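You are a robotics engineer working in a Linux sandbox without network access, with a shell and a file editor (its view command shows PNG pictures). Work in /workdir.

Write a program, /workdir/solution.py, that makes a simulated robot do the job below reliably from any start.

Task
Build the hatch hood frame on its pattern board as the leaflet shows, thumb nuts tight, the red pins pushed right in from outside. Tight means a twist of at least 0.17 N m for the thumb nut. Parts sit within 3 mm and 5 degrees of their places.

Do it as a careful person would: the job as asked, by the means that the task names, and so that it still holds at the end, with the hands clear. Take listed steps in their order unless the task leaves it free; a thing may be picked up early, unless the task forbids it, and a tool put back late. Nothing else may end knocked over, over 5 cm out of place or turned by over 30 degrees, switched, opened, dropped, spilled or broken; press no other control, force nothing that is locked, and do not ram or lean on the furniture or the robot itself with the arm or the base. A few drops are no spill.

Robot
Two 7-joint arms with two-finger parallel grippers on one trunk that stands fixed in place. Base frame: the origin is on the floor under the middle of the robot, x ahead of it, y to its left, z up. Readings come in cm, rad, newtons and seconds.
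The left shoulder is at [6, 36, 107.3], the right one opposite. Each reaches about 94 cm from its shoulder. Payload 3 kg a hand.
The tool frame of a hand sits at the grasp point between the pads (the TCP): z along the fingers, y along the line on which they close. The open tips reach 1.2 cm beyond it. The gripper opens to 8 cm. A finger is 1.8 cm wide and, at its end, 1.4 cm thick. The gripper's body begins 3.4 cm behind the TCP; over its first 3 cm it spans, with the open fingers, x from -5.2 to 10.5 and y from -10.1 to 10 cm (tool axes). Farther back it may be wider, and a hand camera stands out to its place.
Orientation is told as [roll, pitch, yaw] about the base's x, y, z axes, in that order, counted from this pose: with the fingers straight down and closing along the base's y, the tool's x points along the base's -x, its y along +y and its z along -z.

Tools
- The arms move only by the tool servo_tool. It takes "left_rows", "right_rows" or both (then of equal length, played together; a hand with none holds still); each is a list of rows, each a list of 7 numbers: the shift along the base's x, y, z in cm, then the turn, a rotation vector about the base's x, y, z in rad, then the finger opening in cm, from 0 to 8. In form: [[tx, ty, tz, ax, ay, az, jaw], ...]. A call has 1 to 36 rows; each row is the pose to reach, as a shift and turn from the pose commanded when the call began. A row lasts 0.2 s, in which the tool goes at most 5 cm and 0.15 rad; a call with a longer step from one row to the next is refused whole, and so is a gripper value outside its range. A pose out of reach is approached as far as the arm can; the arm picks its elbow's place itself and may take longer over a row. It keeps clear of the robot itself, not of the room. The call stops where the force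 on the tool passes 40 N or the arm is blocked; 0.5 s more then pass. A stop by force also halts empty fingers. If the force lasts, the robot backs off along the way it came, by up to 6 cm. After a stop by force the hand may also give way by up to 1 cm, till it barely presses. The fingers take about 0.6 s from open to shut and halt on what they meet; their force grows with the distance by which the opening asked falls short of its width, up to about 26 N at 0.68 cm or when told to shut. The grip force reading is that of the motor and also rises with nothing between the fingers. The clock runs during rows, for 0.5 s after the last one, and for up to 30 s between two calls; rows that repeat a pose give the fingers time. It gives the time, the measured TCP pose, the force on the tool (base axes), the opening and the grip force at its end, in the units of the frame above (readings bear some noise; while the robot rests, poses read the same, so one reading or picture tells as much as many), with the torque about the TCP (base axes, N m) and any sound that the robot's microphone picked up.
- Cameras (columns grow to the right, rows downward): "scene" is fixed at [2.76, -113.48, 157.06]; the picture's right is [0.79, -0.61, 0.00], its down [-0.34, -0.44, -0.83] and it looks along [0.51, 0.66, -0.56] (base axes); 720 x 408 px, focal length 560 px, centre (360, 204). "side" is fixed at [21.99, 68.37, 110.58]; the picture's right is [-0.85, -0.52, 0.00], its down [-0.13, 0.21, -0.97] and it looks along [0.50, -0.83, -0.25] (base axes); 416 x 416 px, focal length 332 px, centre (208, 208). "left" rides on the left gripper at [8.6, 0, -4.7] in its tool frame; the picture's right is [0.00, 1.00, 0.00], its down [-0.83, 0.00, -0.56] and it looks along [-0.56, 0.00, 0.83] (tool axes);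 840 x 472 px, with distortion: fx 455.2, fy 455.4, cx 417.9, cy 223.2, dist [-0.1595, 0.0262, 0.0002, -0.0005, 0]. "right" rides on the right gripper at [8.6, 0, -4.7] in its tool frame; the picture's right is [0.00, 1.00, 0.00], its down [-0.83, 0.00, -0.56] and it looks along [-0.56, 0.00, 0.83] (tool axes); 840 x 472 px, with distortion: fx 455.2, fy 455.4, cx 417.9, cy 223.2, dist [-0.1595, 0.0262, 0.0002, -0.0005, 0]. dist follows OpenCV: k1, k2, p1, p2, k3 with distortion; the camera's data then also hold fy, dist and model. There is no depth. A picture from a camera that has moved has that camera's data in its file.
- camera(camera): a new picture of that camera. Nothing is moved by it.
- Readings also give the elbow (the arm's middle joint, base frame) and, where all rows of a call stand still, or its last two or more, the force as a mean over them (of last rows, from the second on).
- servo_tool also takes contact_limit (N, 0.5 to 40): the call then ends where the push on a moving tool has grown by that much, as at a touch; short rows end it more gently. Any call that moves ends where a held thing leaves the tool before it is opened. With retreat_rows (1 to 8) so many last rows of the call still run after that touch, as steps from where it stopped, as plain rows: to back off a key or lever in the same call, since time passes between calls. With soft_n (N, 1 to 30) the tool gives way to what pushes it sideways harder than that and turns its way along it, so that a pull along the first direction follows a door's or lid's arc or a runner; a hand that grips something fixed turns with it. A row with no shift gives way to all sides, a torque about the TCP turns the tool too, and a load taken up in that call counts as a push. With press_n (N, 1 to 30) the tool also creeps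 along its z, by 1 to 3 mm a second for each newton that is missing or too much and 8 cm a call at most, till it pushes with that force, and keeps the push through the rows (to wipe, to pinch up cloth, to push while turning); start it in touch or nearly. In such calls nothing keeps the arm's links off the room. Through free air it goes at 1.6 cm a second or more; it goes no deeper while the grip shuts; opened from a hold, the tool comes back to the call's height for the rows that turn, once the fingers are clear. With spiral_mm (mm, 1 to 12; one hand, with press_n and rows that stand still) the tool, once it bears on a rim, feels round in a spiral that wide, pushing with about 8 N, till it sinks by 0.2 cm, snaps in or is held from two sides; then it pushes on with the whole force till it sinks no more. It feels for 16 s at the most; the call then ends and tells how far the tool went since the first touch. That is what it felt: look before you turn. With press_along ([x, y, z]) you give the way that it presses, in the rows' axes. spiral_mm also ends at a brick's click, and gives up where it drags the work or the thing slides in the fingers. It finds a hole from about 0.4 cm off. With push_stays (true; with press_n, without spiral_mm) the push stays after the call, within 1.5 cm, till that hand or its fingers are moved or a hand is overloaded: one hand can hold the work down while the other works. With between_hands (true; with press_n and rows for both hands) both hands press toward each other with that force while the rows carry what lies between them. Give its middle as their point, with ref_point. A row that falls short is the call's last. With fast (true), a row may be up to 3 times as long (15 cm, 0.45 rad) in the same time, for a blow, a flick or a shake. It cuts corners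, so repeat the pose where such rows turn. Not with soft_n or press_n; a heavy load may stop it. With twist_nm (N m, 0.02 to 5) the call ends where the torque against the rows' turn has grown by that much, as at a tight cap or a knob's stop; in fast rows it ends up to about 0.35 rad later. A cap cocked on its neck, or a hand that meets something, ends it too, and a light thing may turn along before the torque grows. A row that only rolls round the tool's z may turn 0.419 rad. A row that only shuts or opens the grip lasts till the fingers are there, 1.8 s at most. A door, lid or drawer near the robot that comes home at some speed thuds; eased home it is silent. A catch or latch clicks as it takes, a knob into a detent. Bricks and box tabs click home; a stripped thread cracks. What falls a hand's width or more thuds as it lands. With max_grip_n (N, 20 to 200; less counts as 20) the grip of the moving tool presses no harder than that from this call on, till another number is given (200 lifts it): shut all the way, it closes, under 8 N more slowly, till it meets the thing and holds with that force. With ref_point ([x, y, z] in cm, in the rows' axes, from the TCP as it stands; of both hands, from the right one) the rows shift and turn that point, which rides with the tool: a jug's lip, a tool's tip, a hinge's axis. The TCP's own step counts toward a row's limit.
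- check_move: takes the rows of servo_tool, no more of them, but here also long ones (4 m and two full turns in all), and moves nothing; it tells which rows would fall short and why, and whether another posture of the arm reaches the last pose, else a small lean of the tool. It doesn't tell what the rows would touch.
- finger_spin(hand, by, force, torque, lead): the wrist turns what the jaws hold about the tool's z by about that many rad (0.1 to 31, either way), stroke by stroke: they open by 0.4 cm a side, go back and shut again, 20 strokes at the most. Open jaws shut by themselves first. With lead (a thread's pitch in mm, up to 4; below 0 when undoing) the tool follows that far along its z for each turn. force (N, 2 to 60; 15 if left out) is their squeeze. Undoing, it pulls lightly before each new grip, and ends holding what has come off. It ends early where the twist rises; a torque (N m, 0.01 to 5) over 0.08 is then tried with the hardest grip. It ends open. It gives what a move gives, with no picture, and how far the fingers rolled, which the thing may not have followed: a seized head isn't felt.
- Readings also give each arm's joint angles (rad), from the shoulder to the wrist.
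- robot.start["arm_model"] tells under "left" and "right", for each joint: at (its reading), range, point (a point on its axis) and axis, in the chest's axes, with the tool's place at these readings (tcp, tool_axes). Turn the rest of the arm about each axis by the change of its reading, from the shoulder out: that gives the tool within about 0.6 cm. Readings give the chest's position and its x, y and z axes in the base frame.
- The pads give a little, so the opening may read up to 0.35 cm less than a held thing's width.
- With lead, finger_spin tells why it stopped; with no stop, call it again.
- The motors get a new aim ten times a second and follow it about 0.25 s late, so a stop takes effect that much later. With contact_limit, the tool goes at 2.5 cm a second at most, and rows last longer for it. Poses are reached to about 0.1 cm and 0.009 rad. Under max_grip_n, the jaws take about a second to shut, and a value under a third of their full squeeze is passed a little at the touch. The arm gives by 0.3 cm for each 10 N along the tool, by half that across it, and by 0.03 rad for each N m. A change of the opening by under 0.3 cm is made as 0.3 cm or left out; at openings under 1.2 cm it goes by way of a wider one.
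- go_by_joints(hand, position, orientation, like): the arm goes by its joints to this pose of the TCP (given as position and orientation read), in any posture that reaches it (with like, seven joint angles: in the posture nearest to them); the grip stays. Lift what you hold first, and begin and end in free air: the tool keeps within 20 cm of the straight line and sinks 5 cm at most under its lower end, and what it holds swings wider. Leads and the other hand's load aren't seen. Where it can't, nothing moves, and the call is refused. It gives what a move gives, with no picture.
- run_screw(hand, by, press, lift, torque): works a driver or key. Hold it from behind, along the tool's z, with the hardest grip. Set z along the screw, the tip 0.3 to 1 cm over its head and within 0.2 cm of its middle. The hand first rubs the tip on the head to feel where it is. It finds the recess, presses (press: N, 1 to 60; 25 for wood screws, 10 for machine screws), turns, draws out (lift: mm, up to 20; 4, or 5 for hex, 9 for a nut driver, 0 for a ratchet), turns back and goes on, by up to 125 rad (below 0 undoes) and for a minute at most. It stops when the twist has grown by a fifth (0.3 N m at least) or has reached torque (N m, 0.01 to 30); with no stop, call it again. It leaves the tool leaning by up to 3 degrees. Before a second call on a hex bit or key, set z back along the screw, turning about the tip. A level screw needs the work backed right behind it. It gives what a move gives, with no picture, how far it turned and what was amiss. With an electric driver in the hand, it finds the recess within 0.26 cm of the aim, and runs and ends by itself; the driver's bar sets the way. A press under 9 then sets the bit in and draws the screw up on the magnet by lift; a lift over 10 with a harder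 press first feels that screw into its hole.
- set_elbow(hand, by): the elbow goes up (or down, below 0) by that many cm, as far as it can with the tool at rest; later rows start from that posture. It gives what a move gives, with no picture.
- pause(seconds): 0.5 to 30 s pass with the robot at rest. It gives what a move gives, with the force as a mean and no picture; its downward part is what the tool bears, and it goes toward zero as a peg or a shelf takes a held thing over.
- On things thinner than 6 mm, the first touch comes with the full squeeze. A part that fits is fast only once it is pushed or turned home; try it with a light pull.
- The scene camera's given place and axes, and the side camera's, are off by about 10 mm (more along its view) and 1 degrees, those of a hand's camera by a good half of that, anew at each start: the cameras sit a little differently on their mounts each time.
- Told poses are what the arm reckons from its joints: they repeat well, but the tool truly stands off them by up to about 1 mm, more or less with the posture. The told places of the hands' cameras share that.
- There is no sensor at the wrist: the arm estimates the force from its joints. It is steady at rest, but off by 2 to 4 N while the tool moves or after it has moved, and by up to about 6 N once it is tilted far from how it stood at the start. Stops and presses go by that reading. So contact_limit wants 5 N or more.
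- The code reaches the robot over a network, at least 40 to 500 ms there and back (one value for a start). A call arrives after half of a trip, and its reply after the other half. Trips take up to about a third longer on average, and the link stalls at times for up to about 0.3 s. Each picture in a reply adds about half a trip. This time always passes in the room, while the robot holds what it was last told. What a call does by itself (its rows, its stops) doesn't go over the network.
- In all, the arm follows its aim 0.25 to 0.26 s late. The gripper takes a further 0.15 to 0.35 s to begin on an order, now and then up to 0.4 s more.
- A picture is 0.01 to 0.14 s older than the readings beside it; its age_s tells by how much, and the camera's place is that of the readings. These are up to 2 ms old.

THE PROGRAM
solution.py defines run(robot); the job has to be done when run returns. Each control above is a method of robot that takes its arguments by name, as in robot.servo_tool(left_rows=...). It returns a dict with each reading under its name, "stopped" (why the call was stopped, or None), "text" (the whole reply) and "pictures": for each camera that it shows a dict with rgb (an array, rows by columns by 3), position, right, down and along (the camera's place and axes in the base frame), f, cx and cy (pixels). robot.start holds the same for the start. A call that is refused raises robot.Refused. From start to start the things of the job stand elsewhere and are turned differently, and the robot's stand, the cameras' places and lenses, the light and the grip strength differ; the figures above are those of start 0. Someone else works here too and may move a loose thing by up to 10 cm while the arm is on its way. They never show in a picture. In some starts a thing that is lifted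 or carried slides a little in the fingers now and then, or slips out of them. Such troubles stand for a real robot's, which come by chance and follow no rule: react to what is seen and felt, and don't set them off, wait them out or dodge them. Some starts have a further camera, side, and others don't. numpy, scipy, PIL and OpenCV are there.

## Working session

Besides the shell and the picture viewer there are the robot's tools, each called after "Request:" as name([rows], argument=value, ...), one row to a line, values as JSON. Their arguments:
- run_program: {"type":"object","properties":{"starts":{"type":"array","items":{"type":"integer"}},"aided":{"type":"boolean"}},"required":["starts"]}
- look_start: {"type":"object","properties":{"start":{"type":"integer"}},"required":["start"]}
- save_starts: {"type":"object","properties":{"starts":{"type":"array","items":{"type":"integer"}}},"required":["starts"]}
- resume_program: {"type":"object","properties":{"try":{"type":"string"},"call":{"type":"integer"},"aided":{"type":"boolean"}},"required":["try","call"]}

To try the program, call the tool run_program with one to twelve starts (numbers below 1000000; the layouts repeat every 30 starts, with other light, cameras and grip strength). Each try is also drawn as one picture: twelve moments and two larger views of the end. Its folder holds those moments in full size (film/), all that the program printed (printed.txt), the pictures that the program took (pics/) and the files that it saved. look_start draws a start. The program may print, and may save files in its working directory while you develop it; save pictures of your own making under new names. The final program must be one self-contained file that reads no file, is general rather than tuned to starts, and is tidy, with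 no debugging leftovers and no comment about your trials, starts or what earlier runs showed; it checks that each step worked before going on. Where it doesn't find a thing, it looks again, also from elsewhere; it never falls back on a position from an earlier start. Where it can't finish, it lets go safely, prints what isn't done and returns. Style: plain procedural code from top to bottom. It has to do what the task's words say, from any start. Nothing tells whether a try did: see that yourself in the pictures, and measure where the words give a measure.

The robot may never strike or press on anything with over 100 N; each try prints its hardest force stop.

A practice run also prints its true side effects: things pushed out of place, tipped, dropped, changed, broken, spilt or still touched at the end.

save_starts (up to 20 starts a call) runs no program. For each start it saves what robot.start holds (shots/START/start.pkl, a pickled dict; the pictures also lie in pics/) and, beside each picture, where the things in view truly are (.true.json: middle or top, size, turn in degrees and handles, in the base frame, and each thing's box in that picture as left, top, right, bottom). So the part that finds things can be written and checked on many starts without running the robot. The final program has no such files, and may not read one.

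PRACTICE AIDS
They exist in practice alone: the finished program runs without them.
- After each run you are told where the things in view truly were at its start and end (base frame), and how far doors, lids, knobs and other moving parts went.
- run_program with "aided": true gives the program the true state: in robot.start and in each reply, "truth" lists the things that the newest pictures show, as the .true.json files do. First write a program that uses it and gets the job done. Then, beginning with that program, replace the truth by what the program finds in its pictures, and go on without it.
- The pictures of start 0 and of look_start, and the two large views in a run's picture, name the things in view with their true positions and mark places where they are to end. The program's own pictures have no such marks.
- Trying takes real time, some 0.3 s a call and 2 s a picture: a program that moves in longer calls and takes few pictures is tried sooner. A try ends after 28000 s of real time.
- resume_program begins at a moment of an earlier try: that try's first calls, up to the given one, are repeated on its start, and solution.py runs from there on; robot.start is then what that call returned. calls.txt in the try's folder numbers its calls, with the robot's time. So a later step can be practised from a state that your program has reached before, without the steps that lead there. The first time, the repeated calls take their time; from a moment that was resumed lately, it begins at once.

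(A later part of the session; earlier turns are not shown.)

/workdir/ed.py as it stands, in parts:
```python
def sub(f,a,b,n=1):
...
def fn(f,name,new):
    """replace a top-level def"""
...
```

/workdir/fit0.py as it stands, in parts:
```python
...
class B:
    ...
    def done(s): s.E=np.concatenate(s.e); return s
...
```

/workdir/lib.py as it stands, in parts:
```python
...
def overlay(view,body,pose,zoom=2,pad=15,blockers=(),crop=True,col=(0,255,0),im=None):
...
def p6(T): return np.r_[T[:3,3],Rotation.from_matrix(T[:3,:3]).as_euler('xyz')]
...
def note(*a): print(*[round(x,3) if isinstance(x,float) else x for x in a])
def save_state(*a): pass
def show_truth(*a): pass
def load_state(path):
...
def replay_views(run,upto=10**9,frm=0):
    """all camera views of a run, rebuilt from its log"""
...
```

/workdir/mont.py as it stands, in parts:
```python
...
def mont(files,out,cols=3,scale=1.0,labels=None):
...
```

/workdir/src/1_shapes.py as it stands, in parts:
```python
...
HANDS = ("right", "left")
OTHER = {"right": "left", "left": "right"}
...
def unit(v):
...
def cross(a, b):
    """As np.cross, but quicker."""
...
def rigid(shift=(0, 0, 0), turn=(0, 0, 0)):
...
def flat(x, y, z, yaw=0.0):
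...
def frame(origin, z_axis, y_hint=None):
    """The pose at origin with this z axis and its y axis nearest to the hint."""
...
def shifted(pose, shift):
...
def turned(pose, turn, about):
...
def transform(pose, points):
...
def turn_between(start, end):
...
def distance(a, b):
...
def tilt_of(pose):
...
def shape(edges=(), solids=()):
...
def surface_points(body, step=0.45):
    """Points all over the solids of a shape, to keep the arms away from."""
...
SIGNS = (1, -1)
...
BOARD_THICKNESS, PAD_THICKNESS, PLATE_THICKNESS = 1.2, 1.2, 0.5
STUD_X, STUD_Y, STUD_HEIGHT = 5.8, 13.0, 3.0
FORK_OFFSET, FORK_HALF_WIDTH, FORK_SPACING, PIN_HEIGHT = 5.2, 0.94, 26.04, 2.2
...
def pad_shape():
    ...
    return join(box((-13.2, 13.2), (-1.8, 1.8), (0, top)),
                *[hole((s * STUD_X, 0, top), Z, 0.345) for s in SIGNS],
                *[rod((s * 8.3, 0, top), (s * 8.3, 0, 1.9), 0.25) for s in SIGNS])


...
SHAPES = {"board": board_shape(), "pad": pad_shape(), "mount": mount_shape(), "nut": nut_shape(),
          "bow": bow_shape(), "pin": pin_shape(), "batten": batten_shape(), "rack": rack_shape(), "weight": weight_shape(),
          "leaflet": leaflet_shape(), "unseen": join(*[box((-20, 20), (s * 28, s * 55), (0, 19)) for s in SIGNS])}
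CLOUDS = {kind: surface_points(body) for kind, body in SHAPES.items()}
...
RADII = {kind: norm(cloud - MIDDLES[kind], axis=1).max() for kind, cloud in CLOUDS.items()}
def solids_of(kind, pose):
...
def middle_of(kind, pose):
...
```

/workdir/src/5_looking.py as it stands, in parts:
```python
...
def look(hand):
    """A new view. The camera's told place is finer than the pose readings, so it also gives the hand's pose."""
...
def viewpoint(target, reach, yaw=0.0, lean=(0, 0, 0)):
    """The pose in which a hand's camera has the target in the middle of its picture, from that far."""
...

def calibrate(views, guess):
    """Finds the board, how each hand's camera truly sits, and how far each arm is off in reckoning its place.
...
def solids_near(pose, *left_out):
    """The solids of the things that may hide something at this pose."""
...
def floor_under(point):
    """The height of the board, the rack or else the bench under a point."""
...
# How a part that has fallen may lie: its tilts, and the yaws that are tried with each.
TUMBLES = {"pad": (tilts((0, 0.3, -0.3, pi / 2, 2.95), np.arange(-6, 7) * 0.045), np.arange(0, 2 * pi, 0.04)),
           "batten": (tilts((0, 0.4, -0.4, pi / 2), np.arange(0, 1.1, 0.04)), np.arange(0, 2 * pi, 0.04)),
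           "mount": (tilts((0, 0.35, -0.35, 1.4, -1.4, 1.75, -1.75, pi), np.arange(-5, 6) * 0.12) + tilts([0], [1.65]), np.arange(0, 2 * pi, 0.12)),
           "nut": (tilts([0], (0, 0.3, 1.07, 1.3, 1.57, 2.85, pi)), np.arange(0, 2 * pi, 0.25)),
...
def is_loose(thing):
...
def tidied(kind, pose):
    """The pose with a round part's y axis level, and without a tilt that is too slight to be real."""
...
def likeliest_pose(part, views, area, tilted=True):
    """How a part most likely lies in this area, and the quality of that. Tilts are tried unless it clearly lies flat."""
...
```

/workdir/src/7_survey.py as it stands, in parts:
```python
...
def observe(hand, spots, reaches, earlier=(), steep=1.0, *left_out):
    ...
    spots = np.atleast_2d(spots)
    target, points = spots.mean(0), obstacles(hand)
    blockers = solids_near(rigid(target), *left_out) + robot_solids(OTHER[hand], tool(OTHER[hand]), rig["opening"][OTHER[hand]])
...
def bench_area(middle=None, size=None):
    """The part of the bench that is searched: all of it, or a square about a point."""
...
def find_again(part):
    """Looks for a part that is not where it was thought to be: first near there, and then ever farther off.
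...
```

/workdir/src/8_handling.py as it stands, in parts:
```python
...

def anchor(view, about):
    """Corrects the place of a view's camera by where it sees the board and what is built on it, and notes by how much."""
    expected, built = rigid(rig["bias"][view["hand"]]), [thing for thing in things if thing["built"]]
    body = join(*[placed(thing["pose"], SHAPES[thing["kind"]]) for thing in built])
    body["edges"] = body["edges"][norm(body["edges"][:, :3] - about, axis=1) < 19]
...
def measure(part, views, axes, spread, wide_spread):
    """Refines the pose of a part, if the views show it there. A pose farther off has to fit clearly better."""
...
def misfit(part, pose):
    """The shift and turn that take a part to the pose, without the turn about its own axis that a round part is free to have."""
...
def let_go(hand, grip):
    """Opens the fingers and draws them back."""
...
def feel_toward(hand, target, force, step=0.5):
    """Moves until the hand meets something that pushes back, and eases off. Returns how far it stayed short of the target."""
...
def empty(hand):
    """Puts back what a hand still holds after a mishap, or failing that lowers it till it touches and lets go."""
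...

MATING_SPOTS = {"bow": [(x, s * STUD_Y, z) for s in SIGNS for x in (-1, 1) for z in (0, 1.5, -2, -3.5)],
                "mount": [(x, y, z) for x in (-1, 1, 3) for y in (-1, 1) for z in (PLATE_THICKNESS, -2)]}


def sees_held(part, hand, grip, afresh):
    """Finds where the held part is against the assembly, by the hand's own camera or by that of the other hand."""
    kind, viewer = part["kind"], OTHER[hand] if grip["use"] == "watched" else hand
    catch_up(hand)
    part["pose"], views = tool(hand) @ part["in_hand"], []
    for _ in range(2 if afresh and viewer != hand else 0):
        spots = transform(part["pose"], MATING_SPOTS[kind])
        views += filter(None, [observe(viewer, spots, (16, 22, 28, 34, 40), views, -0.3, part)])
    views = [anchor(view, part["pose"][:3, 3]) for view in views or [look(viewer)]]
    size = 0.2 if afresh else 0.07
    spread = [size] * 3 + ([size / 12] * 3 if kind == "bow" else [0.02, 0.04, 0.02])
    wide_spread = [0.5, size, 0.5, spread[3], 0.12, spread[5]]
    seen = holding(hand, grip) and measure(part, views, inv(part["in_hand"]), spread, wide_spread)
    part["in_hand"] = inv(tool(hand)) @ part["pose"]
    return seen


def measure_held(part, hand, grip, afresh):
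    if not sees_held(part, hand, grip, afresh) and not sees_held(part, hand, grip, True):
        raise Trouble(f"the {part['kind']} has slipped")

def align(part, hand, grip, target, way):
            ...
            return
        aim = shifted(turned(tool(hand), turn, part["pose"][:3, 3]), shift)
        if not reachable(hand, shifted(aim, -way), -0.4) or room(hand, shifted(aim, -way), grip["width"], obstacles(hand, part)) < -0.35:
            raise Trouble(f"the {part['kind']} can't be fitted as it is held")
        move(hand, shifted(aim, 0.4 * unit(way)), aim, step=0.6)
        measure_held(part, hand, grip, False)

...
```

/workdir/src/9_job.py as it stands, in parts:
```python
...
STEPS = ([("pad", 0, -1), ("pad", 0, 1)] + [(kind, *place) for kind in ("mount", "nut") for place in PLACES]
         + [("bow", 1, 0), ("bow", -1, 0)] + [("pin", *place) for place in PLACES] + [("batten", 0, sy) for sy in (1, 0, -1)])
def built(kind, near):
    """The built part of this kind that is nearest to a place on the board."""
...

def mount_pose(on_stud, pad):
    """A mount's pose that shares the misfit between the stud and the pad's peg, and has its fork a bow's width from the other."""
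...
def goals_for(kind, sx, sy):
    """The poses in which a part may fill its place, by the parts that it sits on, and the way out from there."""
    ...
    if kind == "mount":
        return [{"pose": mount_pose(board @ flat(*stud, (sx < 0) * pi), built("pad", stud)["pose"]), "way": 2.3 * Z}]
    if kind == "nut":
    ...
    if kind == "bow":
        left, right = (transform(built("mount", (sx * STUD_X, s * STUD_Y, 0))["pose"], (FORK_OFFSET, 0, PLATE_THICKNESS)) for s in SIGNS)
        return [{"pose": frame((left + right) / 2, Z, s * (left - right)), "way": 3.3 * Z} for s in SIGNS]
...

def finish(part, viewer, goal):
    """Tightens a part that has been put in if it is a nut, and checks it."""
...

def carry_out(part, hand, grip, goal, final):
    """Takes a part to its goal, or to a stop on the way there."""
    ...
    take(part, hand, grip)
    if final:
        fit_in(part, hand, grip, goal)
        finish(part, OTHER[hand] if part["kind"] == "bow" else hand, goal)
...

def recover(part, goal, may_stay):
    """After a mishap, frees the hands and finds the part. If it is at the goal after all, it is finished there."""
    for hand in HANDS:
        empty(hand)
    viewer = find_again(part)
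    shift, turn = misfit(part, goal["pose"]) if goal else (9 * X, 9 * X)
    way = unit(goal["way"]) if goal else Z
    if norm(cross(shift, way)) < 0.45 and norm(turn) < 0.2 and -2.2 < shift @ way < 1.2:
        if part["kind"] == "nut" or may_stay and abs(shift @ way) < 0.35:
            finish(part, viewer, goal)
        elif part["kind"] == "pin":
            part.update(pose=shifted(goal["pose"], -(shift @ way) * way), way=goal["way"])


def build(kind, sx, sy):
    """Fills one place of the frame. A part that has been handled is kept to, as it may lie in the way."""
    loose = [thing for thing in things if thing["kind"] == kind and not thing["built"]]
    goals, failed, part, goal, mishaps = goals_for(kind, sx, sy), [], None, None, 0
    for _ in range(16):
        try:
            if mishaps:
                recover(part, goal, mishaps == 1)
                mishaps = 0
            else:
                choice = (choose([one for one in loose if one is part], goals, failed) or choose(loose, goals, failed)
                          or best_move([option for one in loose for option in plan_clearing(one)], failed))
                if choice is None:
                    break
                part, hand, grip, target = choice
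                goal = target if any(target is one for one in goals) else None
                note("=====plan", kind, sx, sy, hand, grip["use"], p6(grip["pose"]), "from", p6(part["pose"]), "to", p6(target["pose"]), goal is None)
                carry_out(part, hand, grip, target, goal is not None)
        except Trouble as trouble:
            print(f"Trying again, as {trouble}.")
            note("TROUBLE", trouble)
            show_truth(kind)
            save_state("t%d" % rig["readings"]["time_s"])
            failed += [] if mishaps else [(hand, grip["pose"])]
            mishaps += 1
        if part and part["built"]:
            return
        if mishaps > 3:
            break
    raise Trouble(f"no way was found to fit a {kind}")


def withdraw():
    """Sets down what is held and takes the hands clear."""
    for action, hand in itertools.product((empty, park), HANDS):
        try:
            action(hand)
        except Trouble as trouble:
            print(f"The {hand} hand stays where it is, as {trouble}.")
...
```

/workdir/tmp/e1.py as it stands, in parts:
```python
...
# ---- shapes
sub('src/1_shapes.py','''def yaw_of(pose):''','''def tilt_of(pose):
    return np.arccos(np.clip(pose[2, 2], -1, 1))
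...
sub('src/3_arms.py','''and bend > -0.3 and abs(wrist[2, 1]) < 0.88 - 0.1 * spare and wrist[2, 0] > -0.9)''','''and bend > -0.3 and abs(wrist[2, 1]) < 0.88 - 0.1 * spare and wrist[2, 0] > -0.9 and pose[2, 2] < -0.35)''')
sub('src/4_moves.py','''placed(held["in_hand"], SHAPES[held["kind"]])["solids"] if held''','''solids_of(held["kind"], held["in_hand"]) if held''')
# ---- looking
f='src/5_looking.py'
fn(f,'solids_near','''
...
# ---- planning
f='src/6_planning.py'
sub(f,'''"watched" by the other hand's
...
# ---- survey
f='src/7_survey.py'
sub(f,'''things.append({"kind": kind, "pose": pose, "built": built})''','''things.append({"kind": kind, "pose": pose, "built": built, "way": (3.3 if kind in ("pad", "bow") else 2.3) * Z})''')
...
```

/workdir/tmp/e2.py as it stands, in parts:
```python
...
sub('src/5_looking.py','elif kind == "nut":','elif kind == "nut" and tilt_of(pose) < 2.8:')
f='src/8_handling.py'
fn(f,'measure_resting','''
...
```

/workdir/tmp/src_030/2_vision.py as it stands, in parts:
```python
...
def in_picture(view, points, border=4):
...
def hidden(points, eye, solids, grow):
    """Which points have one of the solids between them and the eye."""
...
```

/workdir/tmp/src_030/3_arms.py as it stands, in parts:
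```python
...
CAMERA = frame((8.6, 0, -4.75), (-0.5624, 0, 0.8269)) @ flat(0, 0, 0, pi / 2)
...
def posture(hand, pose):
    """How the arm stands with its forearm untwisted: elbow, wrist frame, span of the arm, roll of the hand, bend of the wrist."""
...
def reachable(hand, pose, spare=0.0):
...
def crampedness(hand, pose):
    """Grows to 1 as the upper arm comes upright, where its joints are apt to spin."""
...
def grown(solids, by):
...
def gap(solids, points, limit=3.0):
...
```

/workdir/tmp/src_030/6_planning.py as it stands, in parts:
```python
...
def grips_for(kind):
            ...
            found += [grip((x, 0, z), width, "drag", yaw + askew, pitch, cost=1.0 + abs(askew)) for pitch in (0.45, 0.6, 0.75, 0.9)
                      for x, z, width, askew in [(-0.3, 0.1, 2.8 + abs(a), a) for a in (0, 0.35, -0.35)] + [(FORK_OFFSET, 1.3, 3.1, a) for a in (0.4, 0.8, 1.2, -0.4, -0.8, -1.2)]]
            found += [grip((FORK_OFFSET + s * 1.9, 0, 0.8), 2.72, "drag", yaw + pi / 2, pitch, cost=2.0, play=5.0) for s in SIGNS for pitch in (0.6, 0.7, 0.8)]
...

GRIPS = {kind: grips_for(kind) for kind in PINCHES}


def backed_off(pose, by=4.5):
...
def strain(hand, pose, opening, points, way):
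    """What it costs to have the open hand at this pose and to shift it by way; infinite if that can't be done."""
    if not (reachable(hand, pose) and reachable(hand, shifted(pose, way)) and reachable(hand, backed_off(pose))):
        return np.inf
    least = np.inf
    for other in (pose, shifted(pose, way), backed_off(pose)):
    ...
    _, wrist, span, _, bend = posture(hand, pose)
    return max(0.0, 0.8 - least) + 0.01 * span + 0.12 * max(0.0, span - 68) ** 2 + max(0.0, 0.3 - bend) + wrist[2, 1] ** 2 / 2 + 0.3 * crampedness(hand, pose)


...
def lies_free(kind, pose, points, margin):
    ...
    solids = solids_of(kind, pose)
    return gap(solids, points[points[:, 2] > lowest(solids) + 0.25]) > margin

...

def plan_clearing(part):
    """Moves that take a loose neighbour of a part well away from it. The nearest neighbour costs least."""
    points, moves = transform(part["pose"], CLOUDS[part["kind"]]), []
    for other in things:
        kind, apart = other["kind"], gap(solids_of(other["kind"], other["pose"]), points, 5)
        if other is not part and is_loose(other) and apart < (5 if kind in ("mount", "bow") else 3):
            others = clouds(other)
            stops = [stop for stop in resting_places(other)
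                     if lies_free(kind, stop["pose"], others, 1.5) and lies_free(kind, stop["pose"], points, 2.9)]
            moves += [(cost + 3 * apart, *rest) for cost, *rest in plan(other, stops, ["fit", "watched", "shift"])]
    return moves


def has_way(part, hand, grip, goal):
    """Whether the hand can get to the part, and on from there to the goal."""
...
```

```bash
cd /workdir && export OMP_NUM_THREADS=1 OPENBLAS_NUM_THREADS=1 && python - <<'E'
from ed import *
# --- obstacles / viewpoints
fn('src/4_moves.py','obstacles','''
def round_arm(hand, pose, opening, loaded):
    """Points well round an arm, also where it will lower its load."""
    return np.vstack([surface_points(shape(solids=grown(robot_solids(hand, shifted(pose, -down * Z), opening), 4.0)), 2.5)
                      for down in ((0, 4) if loaded else (0,))])


def obstacles(hand, left_out=None):
    other = OTHER[hand]
    return np.vstack([clouds(left_out), round_arm(other, tool(other), rig["opening"][other], rig["held"][other])])
''')
sub('src/5_looking.py','def calibrate(views, guess):','''def viewpoints(hand, spots, reaches, points, blockers, earlier=(), steep=1.0):
    """The best few free poses from which a hand sees the spots well, and otherwise than the earlier views."""
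    target, present_yaw, options = spots.mean(0), yaw_and_lean(hand, tool(hand))[0], []
    for reach, yaw, tilt in itertools.product(reaches, np.arange(-8, 8) * pi / 8, (-0.75, -0.5, -0.25, 0.0, 0.25, 0.45)):
        pose = viewpoint(target, reach, yaw, transform(flat(0, 0, 0, yaw), tilt * Y))
        if reachable(hand, pose, 1.0):
            eye = pose @ CAMERA
            alike = max([eye[:3, 2] @ unit(target - view["eye"][:3, 3]) for view in earlier], default=0)
            awkward = (tilt ** 2 + 2 * (tilt < -0.6) + 8 * posture(hand, pose)[1][2, 1] ** 2 + 0.5 * crampedness(hand, pose)
                       + 0.1 * abs(yaw_and_lean(hand, pose)[0] - present_yaw))
            options.append((0.05 * reach + 2 * steep * eye[2, 2] + 2.5 * max(0, alike) ** 3 + awkward, pose))
    rated = []
    for cost, pose in sorted(options, key=lambda option: option[0]):
        if (len(rated) < 4 or cost < sorted(entry[0] for entry in rated)[3]) and room(hand, pose, 8.0, points) > 1.2:
            eye = pose @ CAMERA
            covered = hidden(spots, eye[:3, 3], blockers + robot_solids(hand, pose, 8.0)[:6], 0.3)
            share = np.mean(in_picture(rig["view"][hand], transform(inv(eye), spots), 30) & ~covered)
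            rated += [(cost + 4 * (1 - share), pose)] if share > 0.3 else []
    return [pose for _, pose in sorted(rated, key=lambda option: option[0])[:4]]


def observe(hand, spots, reaches, earlier=(), steep=1.0, *left_out):
    """A view of the spots from the best viewpoint that the hand can get to, or None."""
    spots, points, other = np.atleast_2d(spots), obstacles(hand), OTHER[hand]
    blockers = solids_near(rigid(spots.mean(0)), *left_out) + robot_solids(other, tool(other), rig["opening"][other])
    for pose in viewpoints(hand, spots, reaches, points, blockers, earlier, steep):
        if route(hand, tool(hand), pose, rig["opening"][hand], points, fussy=False) is not None:
            travel(hand, pose)
            if rig["opening"][hand] < 8:
                set_fingers(hand, 8.0)
            return look(hand)
    return None


def calibrate(views, guess):''')
import re
s=open('src/7_survey.py').read(); s=re.sub(r'(?ms)^def observe\(.*?(?=^def nearer_hand)','',s); open('src/7_survey.py','w').write(s)
# --- failure memory in strain
sub('src/6_planning.py','''    """What it costs to have the open hand at this pose and to shift it by way; infinite if that can't be done."""
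    if not (reachable(hand, pose) and reachable(hand, shifted(pose, way)) and reachable(hand, backed_off(pose))):
        return np.inf
''','''    """What it costs to have the open hand at this pose and to shift it by way; infinite if that can't be done or keeps failing."""
    alike = sum(hand == other and distance(pose, there) < 3 and norm(turn_between(pose, there)) < 0.25 for other, there in failures)
    if alike > 2 or not all(reachable(hand, one) for one in (pose, shifted(pose, way), backed_off(pose))):
        return np.inf
''')
sub('src/6_planning.py','''    return max(0.0, 0.8 - least) + 0.01 * span + 0.12 * max(0.0, span - 68) ** 2 + max(0.0, 0.3 - bend) + wrist[2, 1] ** 2 / 2 + 0.3 * crampedness(hand, pose)
''','''    awkward = 0.01 * span + 0.12 * max(0.0, span - 68) ** 2 + max(0.0, 0.3 - bend) + wrist[2, 1] ** 2 / 2 + 0.3 * crampedness(hand, pose)
    return max(0.0, 0.8 - least) + awkward + 0.4 * alike ** 2
''')
sub('src/6_planning.py','''GRIPS = {kind: grips_for(kind) for kind in PINCHES}
''','''GRIPS = {kind: grips_for(kind) for kind in PINCHES}
failures = []  # the hands and their poses where the present step has gone wrong
''')
sub('src/6_planning.py','''points[points[:, 2] > lowest(solids) + 0.25]) > margin''','''points[points[:, 2] > lowest(solids) + 0.25], margin + 0.1) > margin''')
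fn('src/6_planning.py','plan_clearing','''
def plan_clearing(part):
    """Moves that take a loose neighbour of a part well away from it. The nearest neighbour costs least."""
    points, moves = transform(part["pose"], CLOUDS[part["kind"]]), []
    for other in things:
        kind = other["kind"]
        wanted, apart = 5 if kind in ("mount", "bow") else 3, gap(solids_of(kind, other["pose"]), points, 5)
        if other is not part and is_loose(other) and apart < wanted:
            others = clouds(other)
            stops = [stop for stop in resting_places(other)
                     if lies_free(kind, stop["pose"], others, 1.5) and lies_free(kind, stop["pose"], points, wanted + 0.5)]
            moves += [(cost + 3 * apart, *rest) for cost, *rest in plan(other, stops, ["fit", "watched", "shift"])]
    return moves
''')
fn('src/6_planning.py','has_way','''
MATING_SPOTS = {"bow": [(x, s * STUD_Y, z) for s in SIGNS for x in (-1, 1) for z in (0, 1.5, -2, -3.5)],
                "mount": [(x, y, z) for x in (-1, 1, 3) for y in (-1, 1) for z in (PLATE_THICKNESS, -2)]}


def can_watch(part, hand, grip, pose):
    """Whether the other hand has a near viewpoint while this one holds the part at the pose."""
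    holder, kind = within_reach(hand, pose @ grip["pose"]), part["kind"]
    points = np.vstack([clouds(part), transform(pose, CLOUDS[kind]), round_arm(hand, holder, grip["width"], True)])
    blockers = solids_near(pose, part) + robot_solids(hand, holder, grip["width"])
    return bool(viewpoints(OTHER[hand], transform(pose, MATING_SPOTS[kind]), (16, 22, 28, 33), points, blockers))


def has_way(part, hand, grip, goal):
    """Whether the hand can get to the part, and on from there to the goal, with a bow in sight of the other hand."""
    start, load = part["pose"] @ grip["pose"], solids_of(part["kind"], inv(grip["pose"]))
    above = shifted(goal["pose"], goal["way"] + 1.5 * Z)
    if part["kind"] == "bow" and "final" in goal and not can_watch(part, hand, grip, above):
        return False
    if route(hand, parking_pose(hand), backed_off(start), grip["opening"], clouds(), fussy=False) is None:
        return False
    start, end = shifted(start, part["way"]), within_reach(hand, above @ grip["pose"])
    return grip["use"] == "drag" or route(hand, start, end, grip["width"], clouds(part), load, fussy=False) is not None
''')
s=open('src/8_handling.py').read(); s=re.sub(r'(?ms)^MATING_SPOTS = .*?(?=^def sees_held)','',s); open('src/8_handling.py','w').write(s)
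sub('src/6_planning.py','[(-0.3, 0.1, 2.8 + abs(a), a)','[(-0.3, 0.06, 2.8 + abs(a), a)')
# --- holding
sub('src/8_handling.py','''    views = [anchor(view, part["pose"][:3, 3]) for view in views or [look(viewer)]]
''','''    views = views or [look(viewer)]
    if kind == "mount" and viewer != hand:
        views.append(look(hand))
    views = [anchor(view, part["pose"][:3, 3]) for view in views]
''')
sub('src/8_handling.py','by the hand\'s own camera or by that of the other hand.','by the hand\'s own camera, by that of the other hand, or by both.')
sub('src/8_handling.py','''        aim = shifted(turned(tool(hand), turn, part["pose"][:3, 3]), shift)
        if not reachable(hand, shifted(aim, -way), -0.4) or room(hand, shifted(aim, -way), grip["width"], obstacles(hand, part)) < -0.35:''','''        gain = 1.0 if attempt < 2 or norm(shift) > 0.2 else 0.6
        aim = shifted(turned(tool(hand), gain * turn, part["pose"][:3, 3]), gain * shift)
        if not reachable(hand, shifted(aim, -way), -0.4) or room(hand, shifted(aim, -way), grip["width"], clouds(part)) < -0.35:''')
E
grep -n "failed" src/*.py
```

```text
src/9_job.py:52:def best_move(moves, failed):
src/9_job.py:53:    """The cheapest move for which there is a way, or None. A grip like one that has failed counts for less."""
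src/9_job.py:56:        alike = sum(hand == other and norm(turn_between(grip["pose"], pose)) < 0.25 for other, pose in failed)
src/9_job.py:62:def choose(parts, goals, failed):
src/9_job.py:66:        if choice := best_move(moves, failed):
src/9_job.py:69:    return (best_move([option for part in fallen for option in plan_righting(part)], failed)
src/9_job.py:70:            or best_move([option for part in fallen if part["kind"] == "bow" for option in plan_propping(part)], failed))
src/9_job.py:136:    goals, failed, part, goal, mishaps = goals_for(kind, sx, sy), [], None, None, 0
src/9_job.py:143:                choice = (choose([one for one in loose if one is part], goals, failed) or choose(loose, goals, failed)
src/9_job.py:144:                          or best_move([option for one in loose for option in plan_clearing(one)], failed))
src/9_job.py:156:            failed += [] if mishaps else [(hand, grip["pose"])]
```

```bash
cd /workdir && export OMP_NUM_THREADS=1 OPENBLAS_NUM_THREADS=1 && python - <<'E'
from ed import *
sub('src/8_handling.py','''        move(hand, shifted(aim, 0.4 * unit(way)), aim, step=0.6)
        measure_held(part, hand, grip, False)''','''        crowded = room(hand, shifted(aim, -way), grip["width"], obstacles(hand, part)) < -1.5
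        if crowded:
            park(OTHER[hand])
        move(hand, shifted(aim, 0.4 * unit(way)), aim, step=0.6)
        measure_held(part, hand, grip, crowded)''')
fn('src/9_job.py','mount_pose','''
def fork_of(pose):
    return transform(pose, (FORK_OFFSET, 0, PLATE_THICKNESS))


def mount_pose(sx, sy, leeway):
    """A mount's pose that shares the misfit between the stud and the pad's peg.

    As far as the leeway allows, its fork is a bow's width from the one opposite.
    """
    stud = (sx * STUD_X, sy * STUD_Y, PAD_THICKNESS)
    on_stud = bench["board"] @ flat(*stud, (sx < 0) * pi)
    peg = min(transform(inv(on_stud) @ built("pad", stud)["pose"], [(s * 8.3, 0, PAD_THICKNESS) for s in SIGNS]) - 2.5 * X, key=norm)
    forks = [fork_of(inv(on_stud) @ thing["pose"]) for thing in things if thing["kind"] == "mount" and thing["built"]]
    fork = np.clip(sum(y - FORK_SPACING * np.sign(y) for x, y, _ in forks if x > 0 and abs(y) > STUD_Y), -leeway, leeway)
    share = 2.5 / FORK_OFFSET
    hole = (peg[1] - share * fork) / (2 - share)
    return on_stud @ flat(peg[0] / 2, hole, 0, (fork - hole) / FORK_OFFSET)
''')
sub('src/9_job.py','''mount_pose(board @ flat(*stud, (sx < 0) * pi), built("pad", stud)["pose"])''','mount_pose(sx, sy, 0.06)')
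sub('src/9_job.py','''(transform(built("mount", (sx * STUD_X, s * STUD_Y, 0))["pose"], (FORK_OFFSET, 0, PLATE_THICKNESS)) for s in SIGNS)''','''(fork_of(built("mount", (sx * STUD_X, s * STUD_Y, 0))["pose"]) for s in SIGNS)''')
fn('src/9_job.py','best_move','''
def best_move(moves):
    """The cheapest move for which there is a way, or None."""
    return next((option[1:] for option in sorted(moves, key=lambda option: option[0])[:25] if has_way(*option[1:])), None)
''')
fn('src/9_job.py','choose','''
def choose(parts, goals):
    """The next move: straight to a goal, else to a resting place, else to right a fallen part. The hand's own camera comes first."""
    for uses, relay in itertools.product((["fit"], ["fit", "watched"]), (False, True)):
        if choice := best_move([option for part in parts for option in plan(part, goals, uses, resting_places(part) if relay else ())]):
            return choice
    fallen = [part for part in parts if tilt_of(part["pose"]) > 0.01]
    return (best_move([option for part in fallen for option in plan_righting(part)])
            or best_move([option for part in fallen if part["kind"] == "bow" for option in plan_propping(part)]))


def next_move(loose, handled, goals):
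    """A part that has been handled is kept to, as it may lie in the way. With no move left, failed ones are tried again, or room is made."""
    choice = choose([part for part in loose if part is handled], goals) or choose(loose, goals)
    if not choice and failures:
        failures.clear()
        return next_move(loose, handled, goals)
    return choice or best_move([option for part in loose for option in plan_clearing(part)])
''')
sub('src/9_job.py','''def finish(part, viewer, goal):''','''def true_up(sx, sy):
    """Sets a mount right by its fork before it is clamped, unless the fork stands well enough for the bow. The second of a pair has to match the first."""
    mount, tolerance = built("mount", (sx * STUD_X, sy * STUD_Y, 0)), 0.13 if sy > 0 else 0.06
    pose = mount_pose(sx, sy, 0.0 if sy > 0 else 0.2)
    pairs = [(hand, k) for hand in HANDS for k, grip in enumerate(GRIPS["mount"]) if grip["use"] in ("fit", "watched")]
    costs = usable_grips("mount", {"pose": pose, "way": 0.5 * Z}, pairs, clouds(mount))
    if not costs:
        raise Trouble("there is no room to take hold of the fork")
    hand, k = min(costs, key=costs.get)
    grip, correction = GRIPS["mount"][k], np.zeros(3)
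    park(OTHER[hand])
    rig["opening"][hand] = grip["opening"]
    travel(hand, backed_off(pose @ grip["pose"]))
    for attempt in range(6):
        view = anchor(look(hand), pose[:3, 3], mount)
        if not measure(mount, [view], rigid(FORK_OFFSET * X), [0.05, 0.08, 0, 0, 0, 0.02], [0.1, 0.3, 0, 0, 0, 0.06]):
            raise Trouble("the mount was not seen")
        error = (fork_of(pose) - fork_of(mount["pose"])) @ pose[:3, 1]
        note("fork", sx, sy, hand, error, p6(inv(pose) @ mount["pose"]))
        if abs(error) < tolerance:
            return
        correction += 0.7 * error * pose[:3, 1] if attempt else view["drift"]
        if feel_toward(hand, shifted(pose @ grip["pose"], correction), 12, 1.0) < 0.3:
            set_fingers(hand, 0.0, max_grip_n=200)
        let_go(hand, grip)
    raise Trouble("the fork does not stay where it is set")


def finish(part, viewer, goal):''')
sub('src/8_handling.py','def anchor(view, about):','def anchor(view, about, left_out=None):')
sub('src/8_handling.py','[thing for thing in things if thing["built"]]\n','[thing for thing in things if thing["built"] and thing is not left_out]\n')
sub('src/9_job.py','def carry_out(part, hand, grip, goal, final):','def carry_out(part, hand, grip, goal):')
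sub('src/9_job.py','    if final:\n','    if "final" in goal:\n')
fn('src/9_job.py','build','''
def build(kind, sx, sy):
    """Fills one place of the frame."""
    loose = [thing for thing in things if thing["kind"] == kind and not thing["built"]]
    goals, part, mishaps = [{**goal, "final": True} for goal in goals_for(kind, sx, sy)], None, 0
    failures.clear()
    for _ in range(20):
        try:
            if mishaps:
                recover(part, target, mishaps == 1)
                mishaps = 0
            elif choice := next_move(loose, part, goals):
                part, hand, grip, target = choice
                poses = [place["pose"] @ grip["pose"] for place in (part, target)]
                if kind == "nut" and "final" in target:
                    tolerate(true_up, sx, sy)
                note("=====plan", kind, sx, sy, hand, grip["use"], p6(grip["pose"]), "from", p6(part["pose"]), "to", p6(target["pose"]), "final" in target)
                carry_out(part, hand, grip, target)
            else:
                break
        except Trouble as trouble:
            print(f"Trying again, as {trouble}.")
            note("TROUBLE", trouble)
            show_truth(kind)
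            save_state("t%d" % rig["readings"]["time_s"])
            if not mishaps:
                failures.append((hand, min(poses, key=lambda pose: distance(pose, tool(hand)))))
            mishaps += 1
        if part["built"]:
            return
        if mishaps > 3:
            break
    raise Trouble(f"no way was found to fit a {kind}")
''')
fn('src/9_job.py','recover','''
def recover(part, goal, may_stay):
    """After a mishap, frees the hands and finds the part. If it is at its final place after all, it is finished there."""
    for hand in HANDS:
        empty(hand)
    viewer = find_again(part)
    (shift, turn), way = misfit(part, goal["pose"]), unit(goal["way"])
    if "final" in goal and norm(cross(shift, way)) < 0.45 and norm(turn) < 0.2 and -2.2 < shift @ way < 1.2:
        if part["kind"] == "nut" or may_stay and abs(shift @ way) < 0.35:
            finish(part, viewer, goal)
        elif part["kind"] == "pin":
            part.update(pose=shifted(goal["pose"], -(shift @ way) * way), way=goal["way"])


def tolerate(action, *arguments):
    """Does something without which the rest can still go on."""
    try:
        action(*arguments)
    except Trouble as trouble:
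        print(f"Going on, although {trouble}.")
        note("TROUBLE tolerated", trouble)
''')
fn('src/9_job.py','withdraw','''
def withdraw():
    """Sets down what is held and takes the hands clear."""
    for action, hand in itertools.product((empty, park), HANDS):
        tolerate(action, hand)
''')
# --- fallen parts
sub('src/1_shapes.py','''*[hole((s * STUD_X, 0, top), Z, 0.345) for s in SIGNS],''','''*[hole((s * STUD_X, 0, z), face, 0.345) for s in SIGNS for z, face in ((top, Z), (0, -Z))],''')
sub('src/5_looking.py','pi / 2, 2.95)','pi / 2, 2.72, pi)')
sub('src/5_looking.py','(0, 0.35, -0.35, 1.4, -1.4, 1.75, -1.75, pi)','(*np.arange(-5, 6) * 0.35, pi)')
E
cat t28.py; cat show.py; python show.py 030_start32 36 37 38 39
```

```text
from lib import *
import time,sys
def lying(kind,xy,roll,pitch,yaw):
    pose=flat(*xy,0,yaw)@rigid(turn=pitch*Y)@rigid(turn=roll*X)@rigid(-MIDDLES[kind])
    return shifted(pose,(floor_under(np.r_[xy,0])-lowest(solids_of(kind,pose)))*Z)
CASES={'nut':('s6',('nut',1,1),[(0,1.3),(0,pi/2),(0,pi)]),
 'mount':('s2',('mount',1,1),[(1.5,0),(-1.5,0),(pi,0.5),(0,1.65)]),
 'bow':('s10',('bow',1,0),[(0,1.55)]),
 'pad':('s0',('pad',0,-1),[(pi/2,0),(2.95,0)]),
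 'batten':('s14',('batten',0,1),[(pi/2,0)]),
 'pin':('s12',('pin',1,1),[(0,-pi/2)]),}
rng=np.random.default_rng(1)
for kind in sys.argv[1].split(','):
    st,step,lies=CASES[kind]
    for roll,pitch in lies:
      for xy in ([(73,-11),(60,12)] if kind not in('bow','pad','batten') else [(72,-11),(74,14)] if kind!='batten' else [(72,14)]):
        for yaw in (0.3,2.0,-2.4):
            load_state('015_start4/'+st)
            part=[t for t in things if t['kind']==kind and not t['built']][0]
            if kind in('pad','batten'): yaw=0.1 if yaw>0 else pi
            part['pose']=lying(kind,xy,roll,pitch,yaw)
            if not lies_free(kind,part['pose'],clouds(part),0.2): print(kind,xy,yaw,'not free'); continue
            goals=goals_for(*step); t=time.time(); ch=choose([part],goals,[])
            o='%s roll %.1f pitch %.1f at %s yaw %.1f: '%(kind,roll,pitch,xy,yaw)
            if ch:
                _,h,g,goal=ch; o+='%s %s take-z %s put-z %s new tilt %.2f fall %.2f'%(h,g['use'],(part['pose']@g['pose'])[:3,2].round(2),(goal['pose']@g['pose'])[:3,2].round(2),tilt_of(goal['pose']),lowest(solids_of(kind,goal['pose']))-floor_under(middle_of(kind,goal['pose'])))
            else: o+='NONE'
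            print(o,'%.0fs'%(time.time()-t),flush=True)
# show.py run pic... : pictures with all fits made on them
from lib import *
import sys
run=sys.argv[1]; F=load_fits(run); ims=[]; pics=list(map(int,sys.argv[2:])); z=1.0 if len(pics)>2 else 1.6
for p in pics:
    im=cv2.resize(cv2.imread(pic_files(run)[p-1]),None,fx=z,fy=z,interpolation=cv2.INTER_CUBIC)
    for f in F:
        for v in f['views']:
            if v['pic']==p:
                body=f['body'] or SHAPES[f['kind']]
                overlay(fill(run,v),body,f['result'][0],z,blockers=f['blockers'],crop=False,col=(255,255,0) if f['body'] else (0,255,0),im=im)
    ims.append(im)
mont(ims,'/workdir/tmp/m.png',1 if len(pics)<3 else 2,1.0,pics)
```

View /workdir/tmp/m.png

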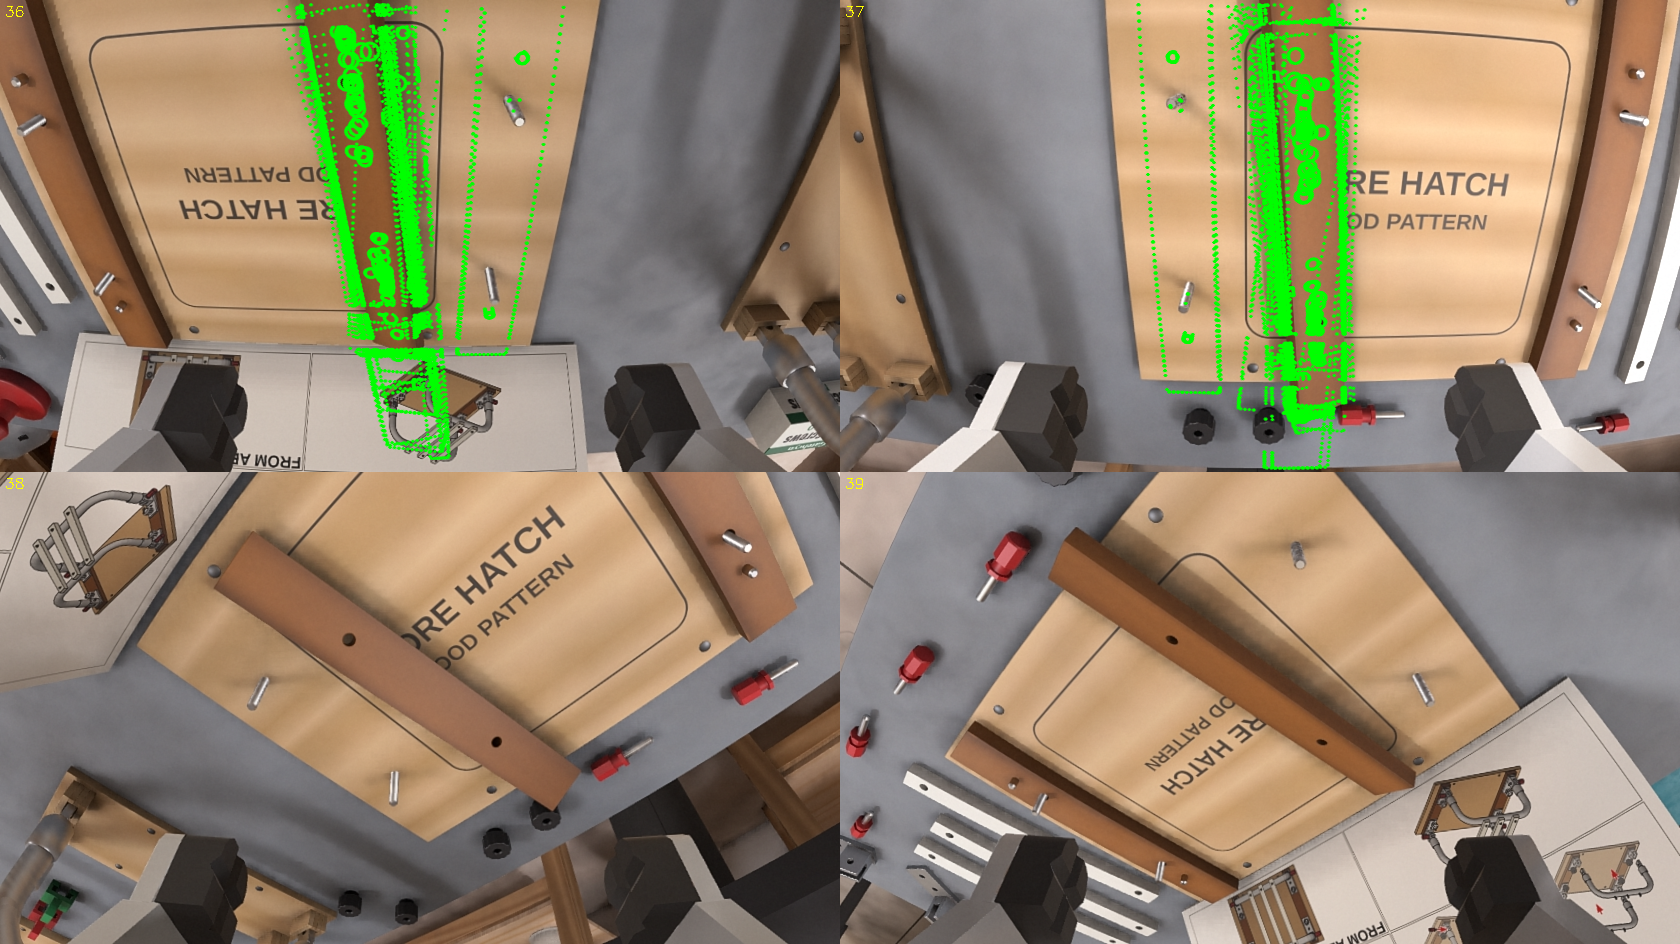

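```bash
cd /workdir && export OMP_NUM_THREADS=1 OPENBLAS_NUM_THREADS=1 && cat > t53.py <<'E'
# t53.py run state kind picfrom picto size : likeliest_pose offline
from lib import *
import sys,time
run,st,kind=sys.argv[1:4]; a,b,size=map(int,sys.argv[4:7])
load_state(run+'/'+st); part=[h for h in rig['held'].values() if h] or [t for t in things if t['kind']==kind and t['hints'] and not t['built']]; part=part[0]
V=[v for v in replay_views(run) if a<=v['pic']<=b]
_n=note; C=[]; note=lambda *a: C.append(a)
t=time.time(); q,p=likeliest_pose(part,V,bench_area(middle_of(kind,part['pose']),size+RADII[kind])); print('%.0fs'%(time.time()-t),q,p6(p) if q else None,middle_of(kind,p) if q else '')
for c in sorted(C,key=lambda c:-c[1])[:6]: _n(*c)
print([ (t['centre'],t['yaw'],t['tilt']) for t in V[-1]['truth'] or [] if t['name'].endswith(kind)])
if q:
    mont([overlay(v,SHAPES[kind],p,zoom=2,pad=40) for v in V[-4:]],'/workdir/tmp/m.png',2,1.0)
    part['pose']=tidied(kind,p); rig['held']=dict.fromkeys(HANDS); n=sum(t['built'] for t in things)-1
    t=time.time(); ch=next_move([part],part,[{**g,'final':1} for g in goals_for(*STEPS[n])])
    if ch:
        pt,h,g,goal=ch; print(pt['kind'],h,g['use'],'width',g['width'],'take-z',(pt['pose']@g['pose'])[:3,2].round(2),'put-z',(goal['pose']@g['pose'])[:3,2].round(2),'new tilt %.2f fall %.2f'%(tilt_of(goal['pose']),lowest(solids_of(kind,goal['pose']))-floor_under(middle_of(kind,goal['pose']))),'%.0fs'%(time.time()-t))
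    else: print('no plan')
E
python t53.py 030_start32 t238 pad 36 39 12; python t53.py 030_start33 t646 mount 83 86 12
```

```text
  cand 0.016 1086 1389 0.432 True [75.487  2.019 75.691 -0.001  0.009  0.007]
  cand 0.073 1075 1389 0.222 True [74.381 -5.31  75.886  0.043  0.004 -3.041]
  cand 0.084 1086 1389 0.497 True [74.428 -4.843 75.895  0.    -0.011 -0.033]
  cand 0.0 1163 1389 0.778 False [74.452 -5.62  76.119 -0.007  0.026 -3.074]
  cand 0.016 1086 1389 0.432 True [75.487  2.019 75.691 -0.001  0.009  0.007]
  cand 0.862 879 1389 1.0 True [74.417 -5.602 77.07   2.691  0.    -3.04 ]
  cand 0.862 879 1389 1.0 True [74.417 -5.602 77.07   2.691  0.    -3.04 ]
  cand 0.862 879 1389 1.0 True [74.417 -5.602 77.07   2.691  0.    -3.04 ]
  cand 0.404 875 1389 1.0 True [74.384 -5.258 77.083  3.101 -0.002  0.101]
  cand 0.405 875 1389 1.0 True [74.374 -5.259 77.085 -3.099  0.004 -3.041]
  cand 0.398 893 1389 1.0 True [74.995 -5.197 77.098  3.095 -0.004  0.101]
  cand 0.406 875 1389 1.0 True [74.366 -5.259 77.087 -3.097  0.005 -3.041]
  cand 0.557 902 1389 0.974 True [77.087 -5.331 77.061  2.692  0.    -3.04 ]
  cand 0.862 879 1389 1.0 True [74.417 -5.602 77.07   2.691  0.    -3.04 ]
  cand 0.699 1086 1389 1.0 True [74.365 -5.086 75.988  0.447 -0.     0.102]
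  cand 0.699 1086 1389 1.0 True [74.365 -5.086 75.988 -0.447  0.    -3.04 ]
  cand 0.862 879 1389 1.0 True [74.417 -5.602 77.07   2.691  0.    -3.04 ]
  cand 0.861 880 1389 1.0 True [74.417 -5.602 77.07   2.691  0.    -3.04 ]
  cand 0.699 1086 1389 1.0 True [74.365 -5.086 75.988  0.446 -0.     0.102]
  cand 0.036 1092 1389 0.111 True [74.999 -5.252 75.898 -0.046 -0.004  0.101]
  cand 0.0 726 1389 0.789 False [74.935 -3.916 76.045  1.569 -0.    -3.04 ]
  cand 0.0 896 1389 1.0 False [74.631 -5.053 76.498  2.674 -0.008  0.101]
  cand 0.0 896 1389 1.0 False [74.287 -5.305 76.841  3.112 -0.051  0.107]
  cand 0.699 1086 1389 1.0 True [74.365 -5.086 75.988 -0.447  0.    -3.04 ]
  cand 0.0 962 1389 1.0 False [74.326 -5.279 76.824 -3.129 -0.032 -3.042]
  cand 0.0 742 1389 1.0 False [74.22  -2.778 76.052  1.575 -0.     0.102]
  cand 0.0 719 1389 0.789 False [71.312 -4.289 76.043  1.57  -0.    -3.04 ]
  cand 0.0 927 1389 1.0 False [74.393 -5.118 77.182  2.728  0.057  0.101]
  cand 0.0 898 1389 1.0 False [74.456 -5.308 76.694  3.118  0.042  0.092]
  cand 0.073 1077 1389 0.222 True [74.362 -5.312 75.887  0.044  0.005 -3.041]
  cand 0.557 902 1389 0.974 True [77.087 -5.331 77.062  2.692  0.    -3.04 ]
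  cand 0.0 1079 1389 0.222 False [74.37  -5.307 75.882  0.039  0.003 -3.041]
  cand 0.073 1075 1389 0.222 True [74.381 -5.31  75.886  0.043  0.004 -3.041]
  cand 0.23 882 1389 0.842 True [74.336 -2.205 77.209  1.565  0.009  0.098]
52s 0.862018840470829 [74.417 -5.602 77.07   2.691  0.    -3.04 ] [74.389 -5.328 76.5  ]
[([75.9, -24.0, 76.2], -90.0, 0), ([74.3, -5.1, 76.2], 95.0, 154)]
nut right fit width 2.35 take-z [-0.  0. -1.] put-z [ 0.  0. -1.] new tilt 0.00 fall 0.00 18s
  cand 0.0 358 1585 1.0 False [ 50.636 -67.237  77.407  -0.      0.03    0.817]
  cand 0.0 398 1585 1.0 False [ 52.399 -65.318  78.14   -0.006   0.016   0.8  ]
  cand 0.0 518 1585 0.25 False [ 54.732 -60.217  77.809  -0.046   0.001  -2.351]
  cand 0.0 317 1585 1.0 False [ 57.191 -60.063  80.214  -3.14    0.291  -2.307]
  cand 0.0 239 1585 1.0 False [ 53.889 -62.861  78.855   0.011  -0.28    0.796]
  cand 0.0 314 1585 1.0 False [ 59.204 -58.61   80.945   3.108   0.278  -2.389]
  cand 0.0 272 1585 1.0 False [ 58.783 -57.871  80.211  -0.015   0.517  -2.343]
  cand 0.0 330 1585 1.0 False [ 57.24  -60.045  80.407   3.117   0.337  -2.275]
  cand 0.0 190 1585 1.0 False [ 50.822 -65.849  77.605  -0.002  -0.282   0.796]
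  cand 0.0 438 1585 1.0 False [ 52.878 -64.761  78.299   3.129  -0.148   0.827]
  cand 0.0 268 1585 1.0 False [ 54.292 -62.654  78.663   0.021  -0.329   0.825]
  cand 0.0 236 1585 1.0 False [ 57.471 -60.175  78.975   0.      0.452  -2.357]
  cand 0.0 222 1585 1.0 False [ 56.311 -61.052  79.189   0.017   0.657  -2.294]
  cand 0.123 295 1585 1.0 True [ 55.304 -62.077  79.517  -3.134   0.299  -2.334]
  cand 0.0 396 1585 1.0 False [ 54.485 -61.294  77.245   0.002  -0.513   0.627]
  cand 0.0 253 1585 1.0 False [ 54.816 -62.619  78.746   0.357   0.475  -2.169]
  cand 0.0 312 1585 1.0 False [ 58.032 -59.208  79.102  -0.008  -0.386   0.74 ]
  cand 0.0 261 1585 1.0 False [ 58.334 -59.737  79.292   0.023   0.35   -2.426]
  cand 0.0 221 1585 1.0 False [ 58.135 -59.05   80.156   0.007   0.613  -2.299]
  cand 0.08 185 1585 1.0 True [ 55.161 -62.285  78.749   0.372   0.615  -2.248]
  cand 0.0 326 1585 1.0 False [ 57.148 -60.115  79.829   3.14    0.145  -2.305]
  cand 0.0 444 1585 0.267 False [ 54.31  -61.038  78.589  -0.006  -0.321  -2.378]
  cand 0.0 239 1585 1.0 False [ 58.879 -58.693  80.211   0.37    0.523  -2.187]
  cand 0.0 470 1585 1.0 False [ 51.446 -66.897  77.567   3.127  -0.126   0.962]
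  cand 0.0 463 1585 1.0 False [ 52.363 -64.493  77.134  -1.43   -0.323   0.508]
  cand 0.0 422 1585 1.0 False [ 59.055 -56.242  80.338  -0.019   0.356  -2.178]
  cand 0.087 460 1585 1.0 True [ 50.796 -67.041  77.791   3.126   0.008   0.891]
  cand 0.0 443 1585 1.0 False [ 55.536 -61.889  79.966   3.126  -0.019   0.797]
  cand 0.0 427 1585 1.0 False [ 56.419 -60.033  80.795   3.129   0.486  -2.084]
  cand 0.0 252 1585 1.0 False [ 55.082 -61.117  79.035  -1.394   0.345  -2.393]
  cand 0.0 449 1585 1.0 False [ 52.355 -63.619  75.892   0.014  -0.355   0.586]
  cand 0.0 441 1585 1.0 False [ 60.712 -56.542  82.595  -3.124   0.453  -2.182]
  cand 0.0 287 1585 1.0 False [ 55.879 -60.129  79.344  -0.281   0.597  -2.419]
24s 0.12257401598117881 [ 55.304 -62.077  79.517  -3.134   0.299  -2.334] [ 52.9   -64.602  77.394]
[([84.3, -29.0, 78.0], -90.0, 0), ([84.3, -3.0, 78.0], -90.0, 0), ([67.0, -34.5, 76.2], 90.0, 35), ([67.3, -3.0, 78.0], 90.0, 0)]
mount right right width 2.8 take-z [-0.62 -0.65 -0.43] put-z [ 0.5   0.49 -0.72] new tilt 0.94 fall 0.00 6s
```

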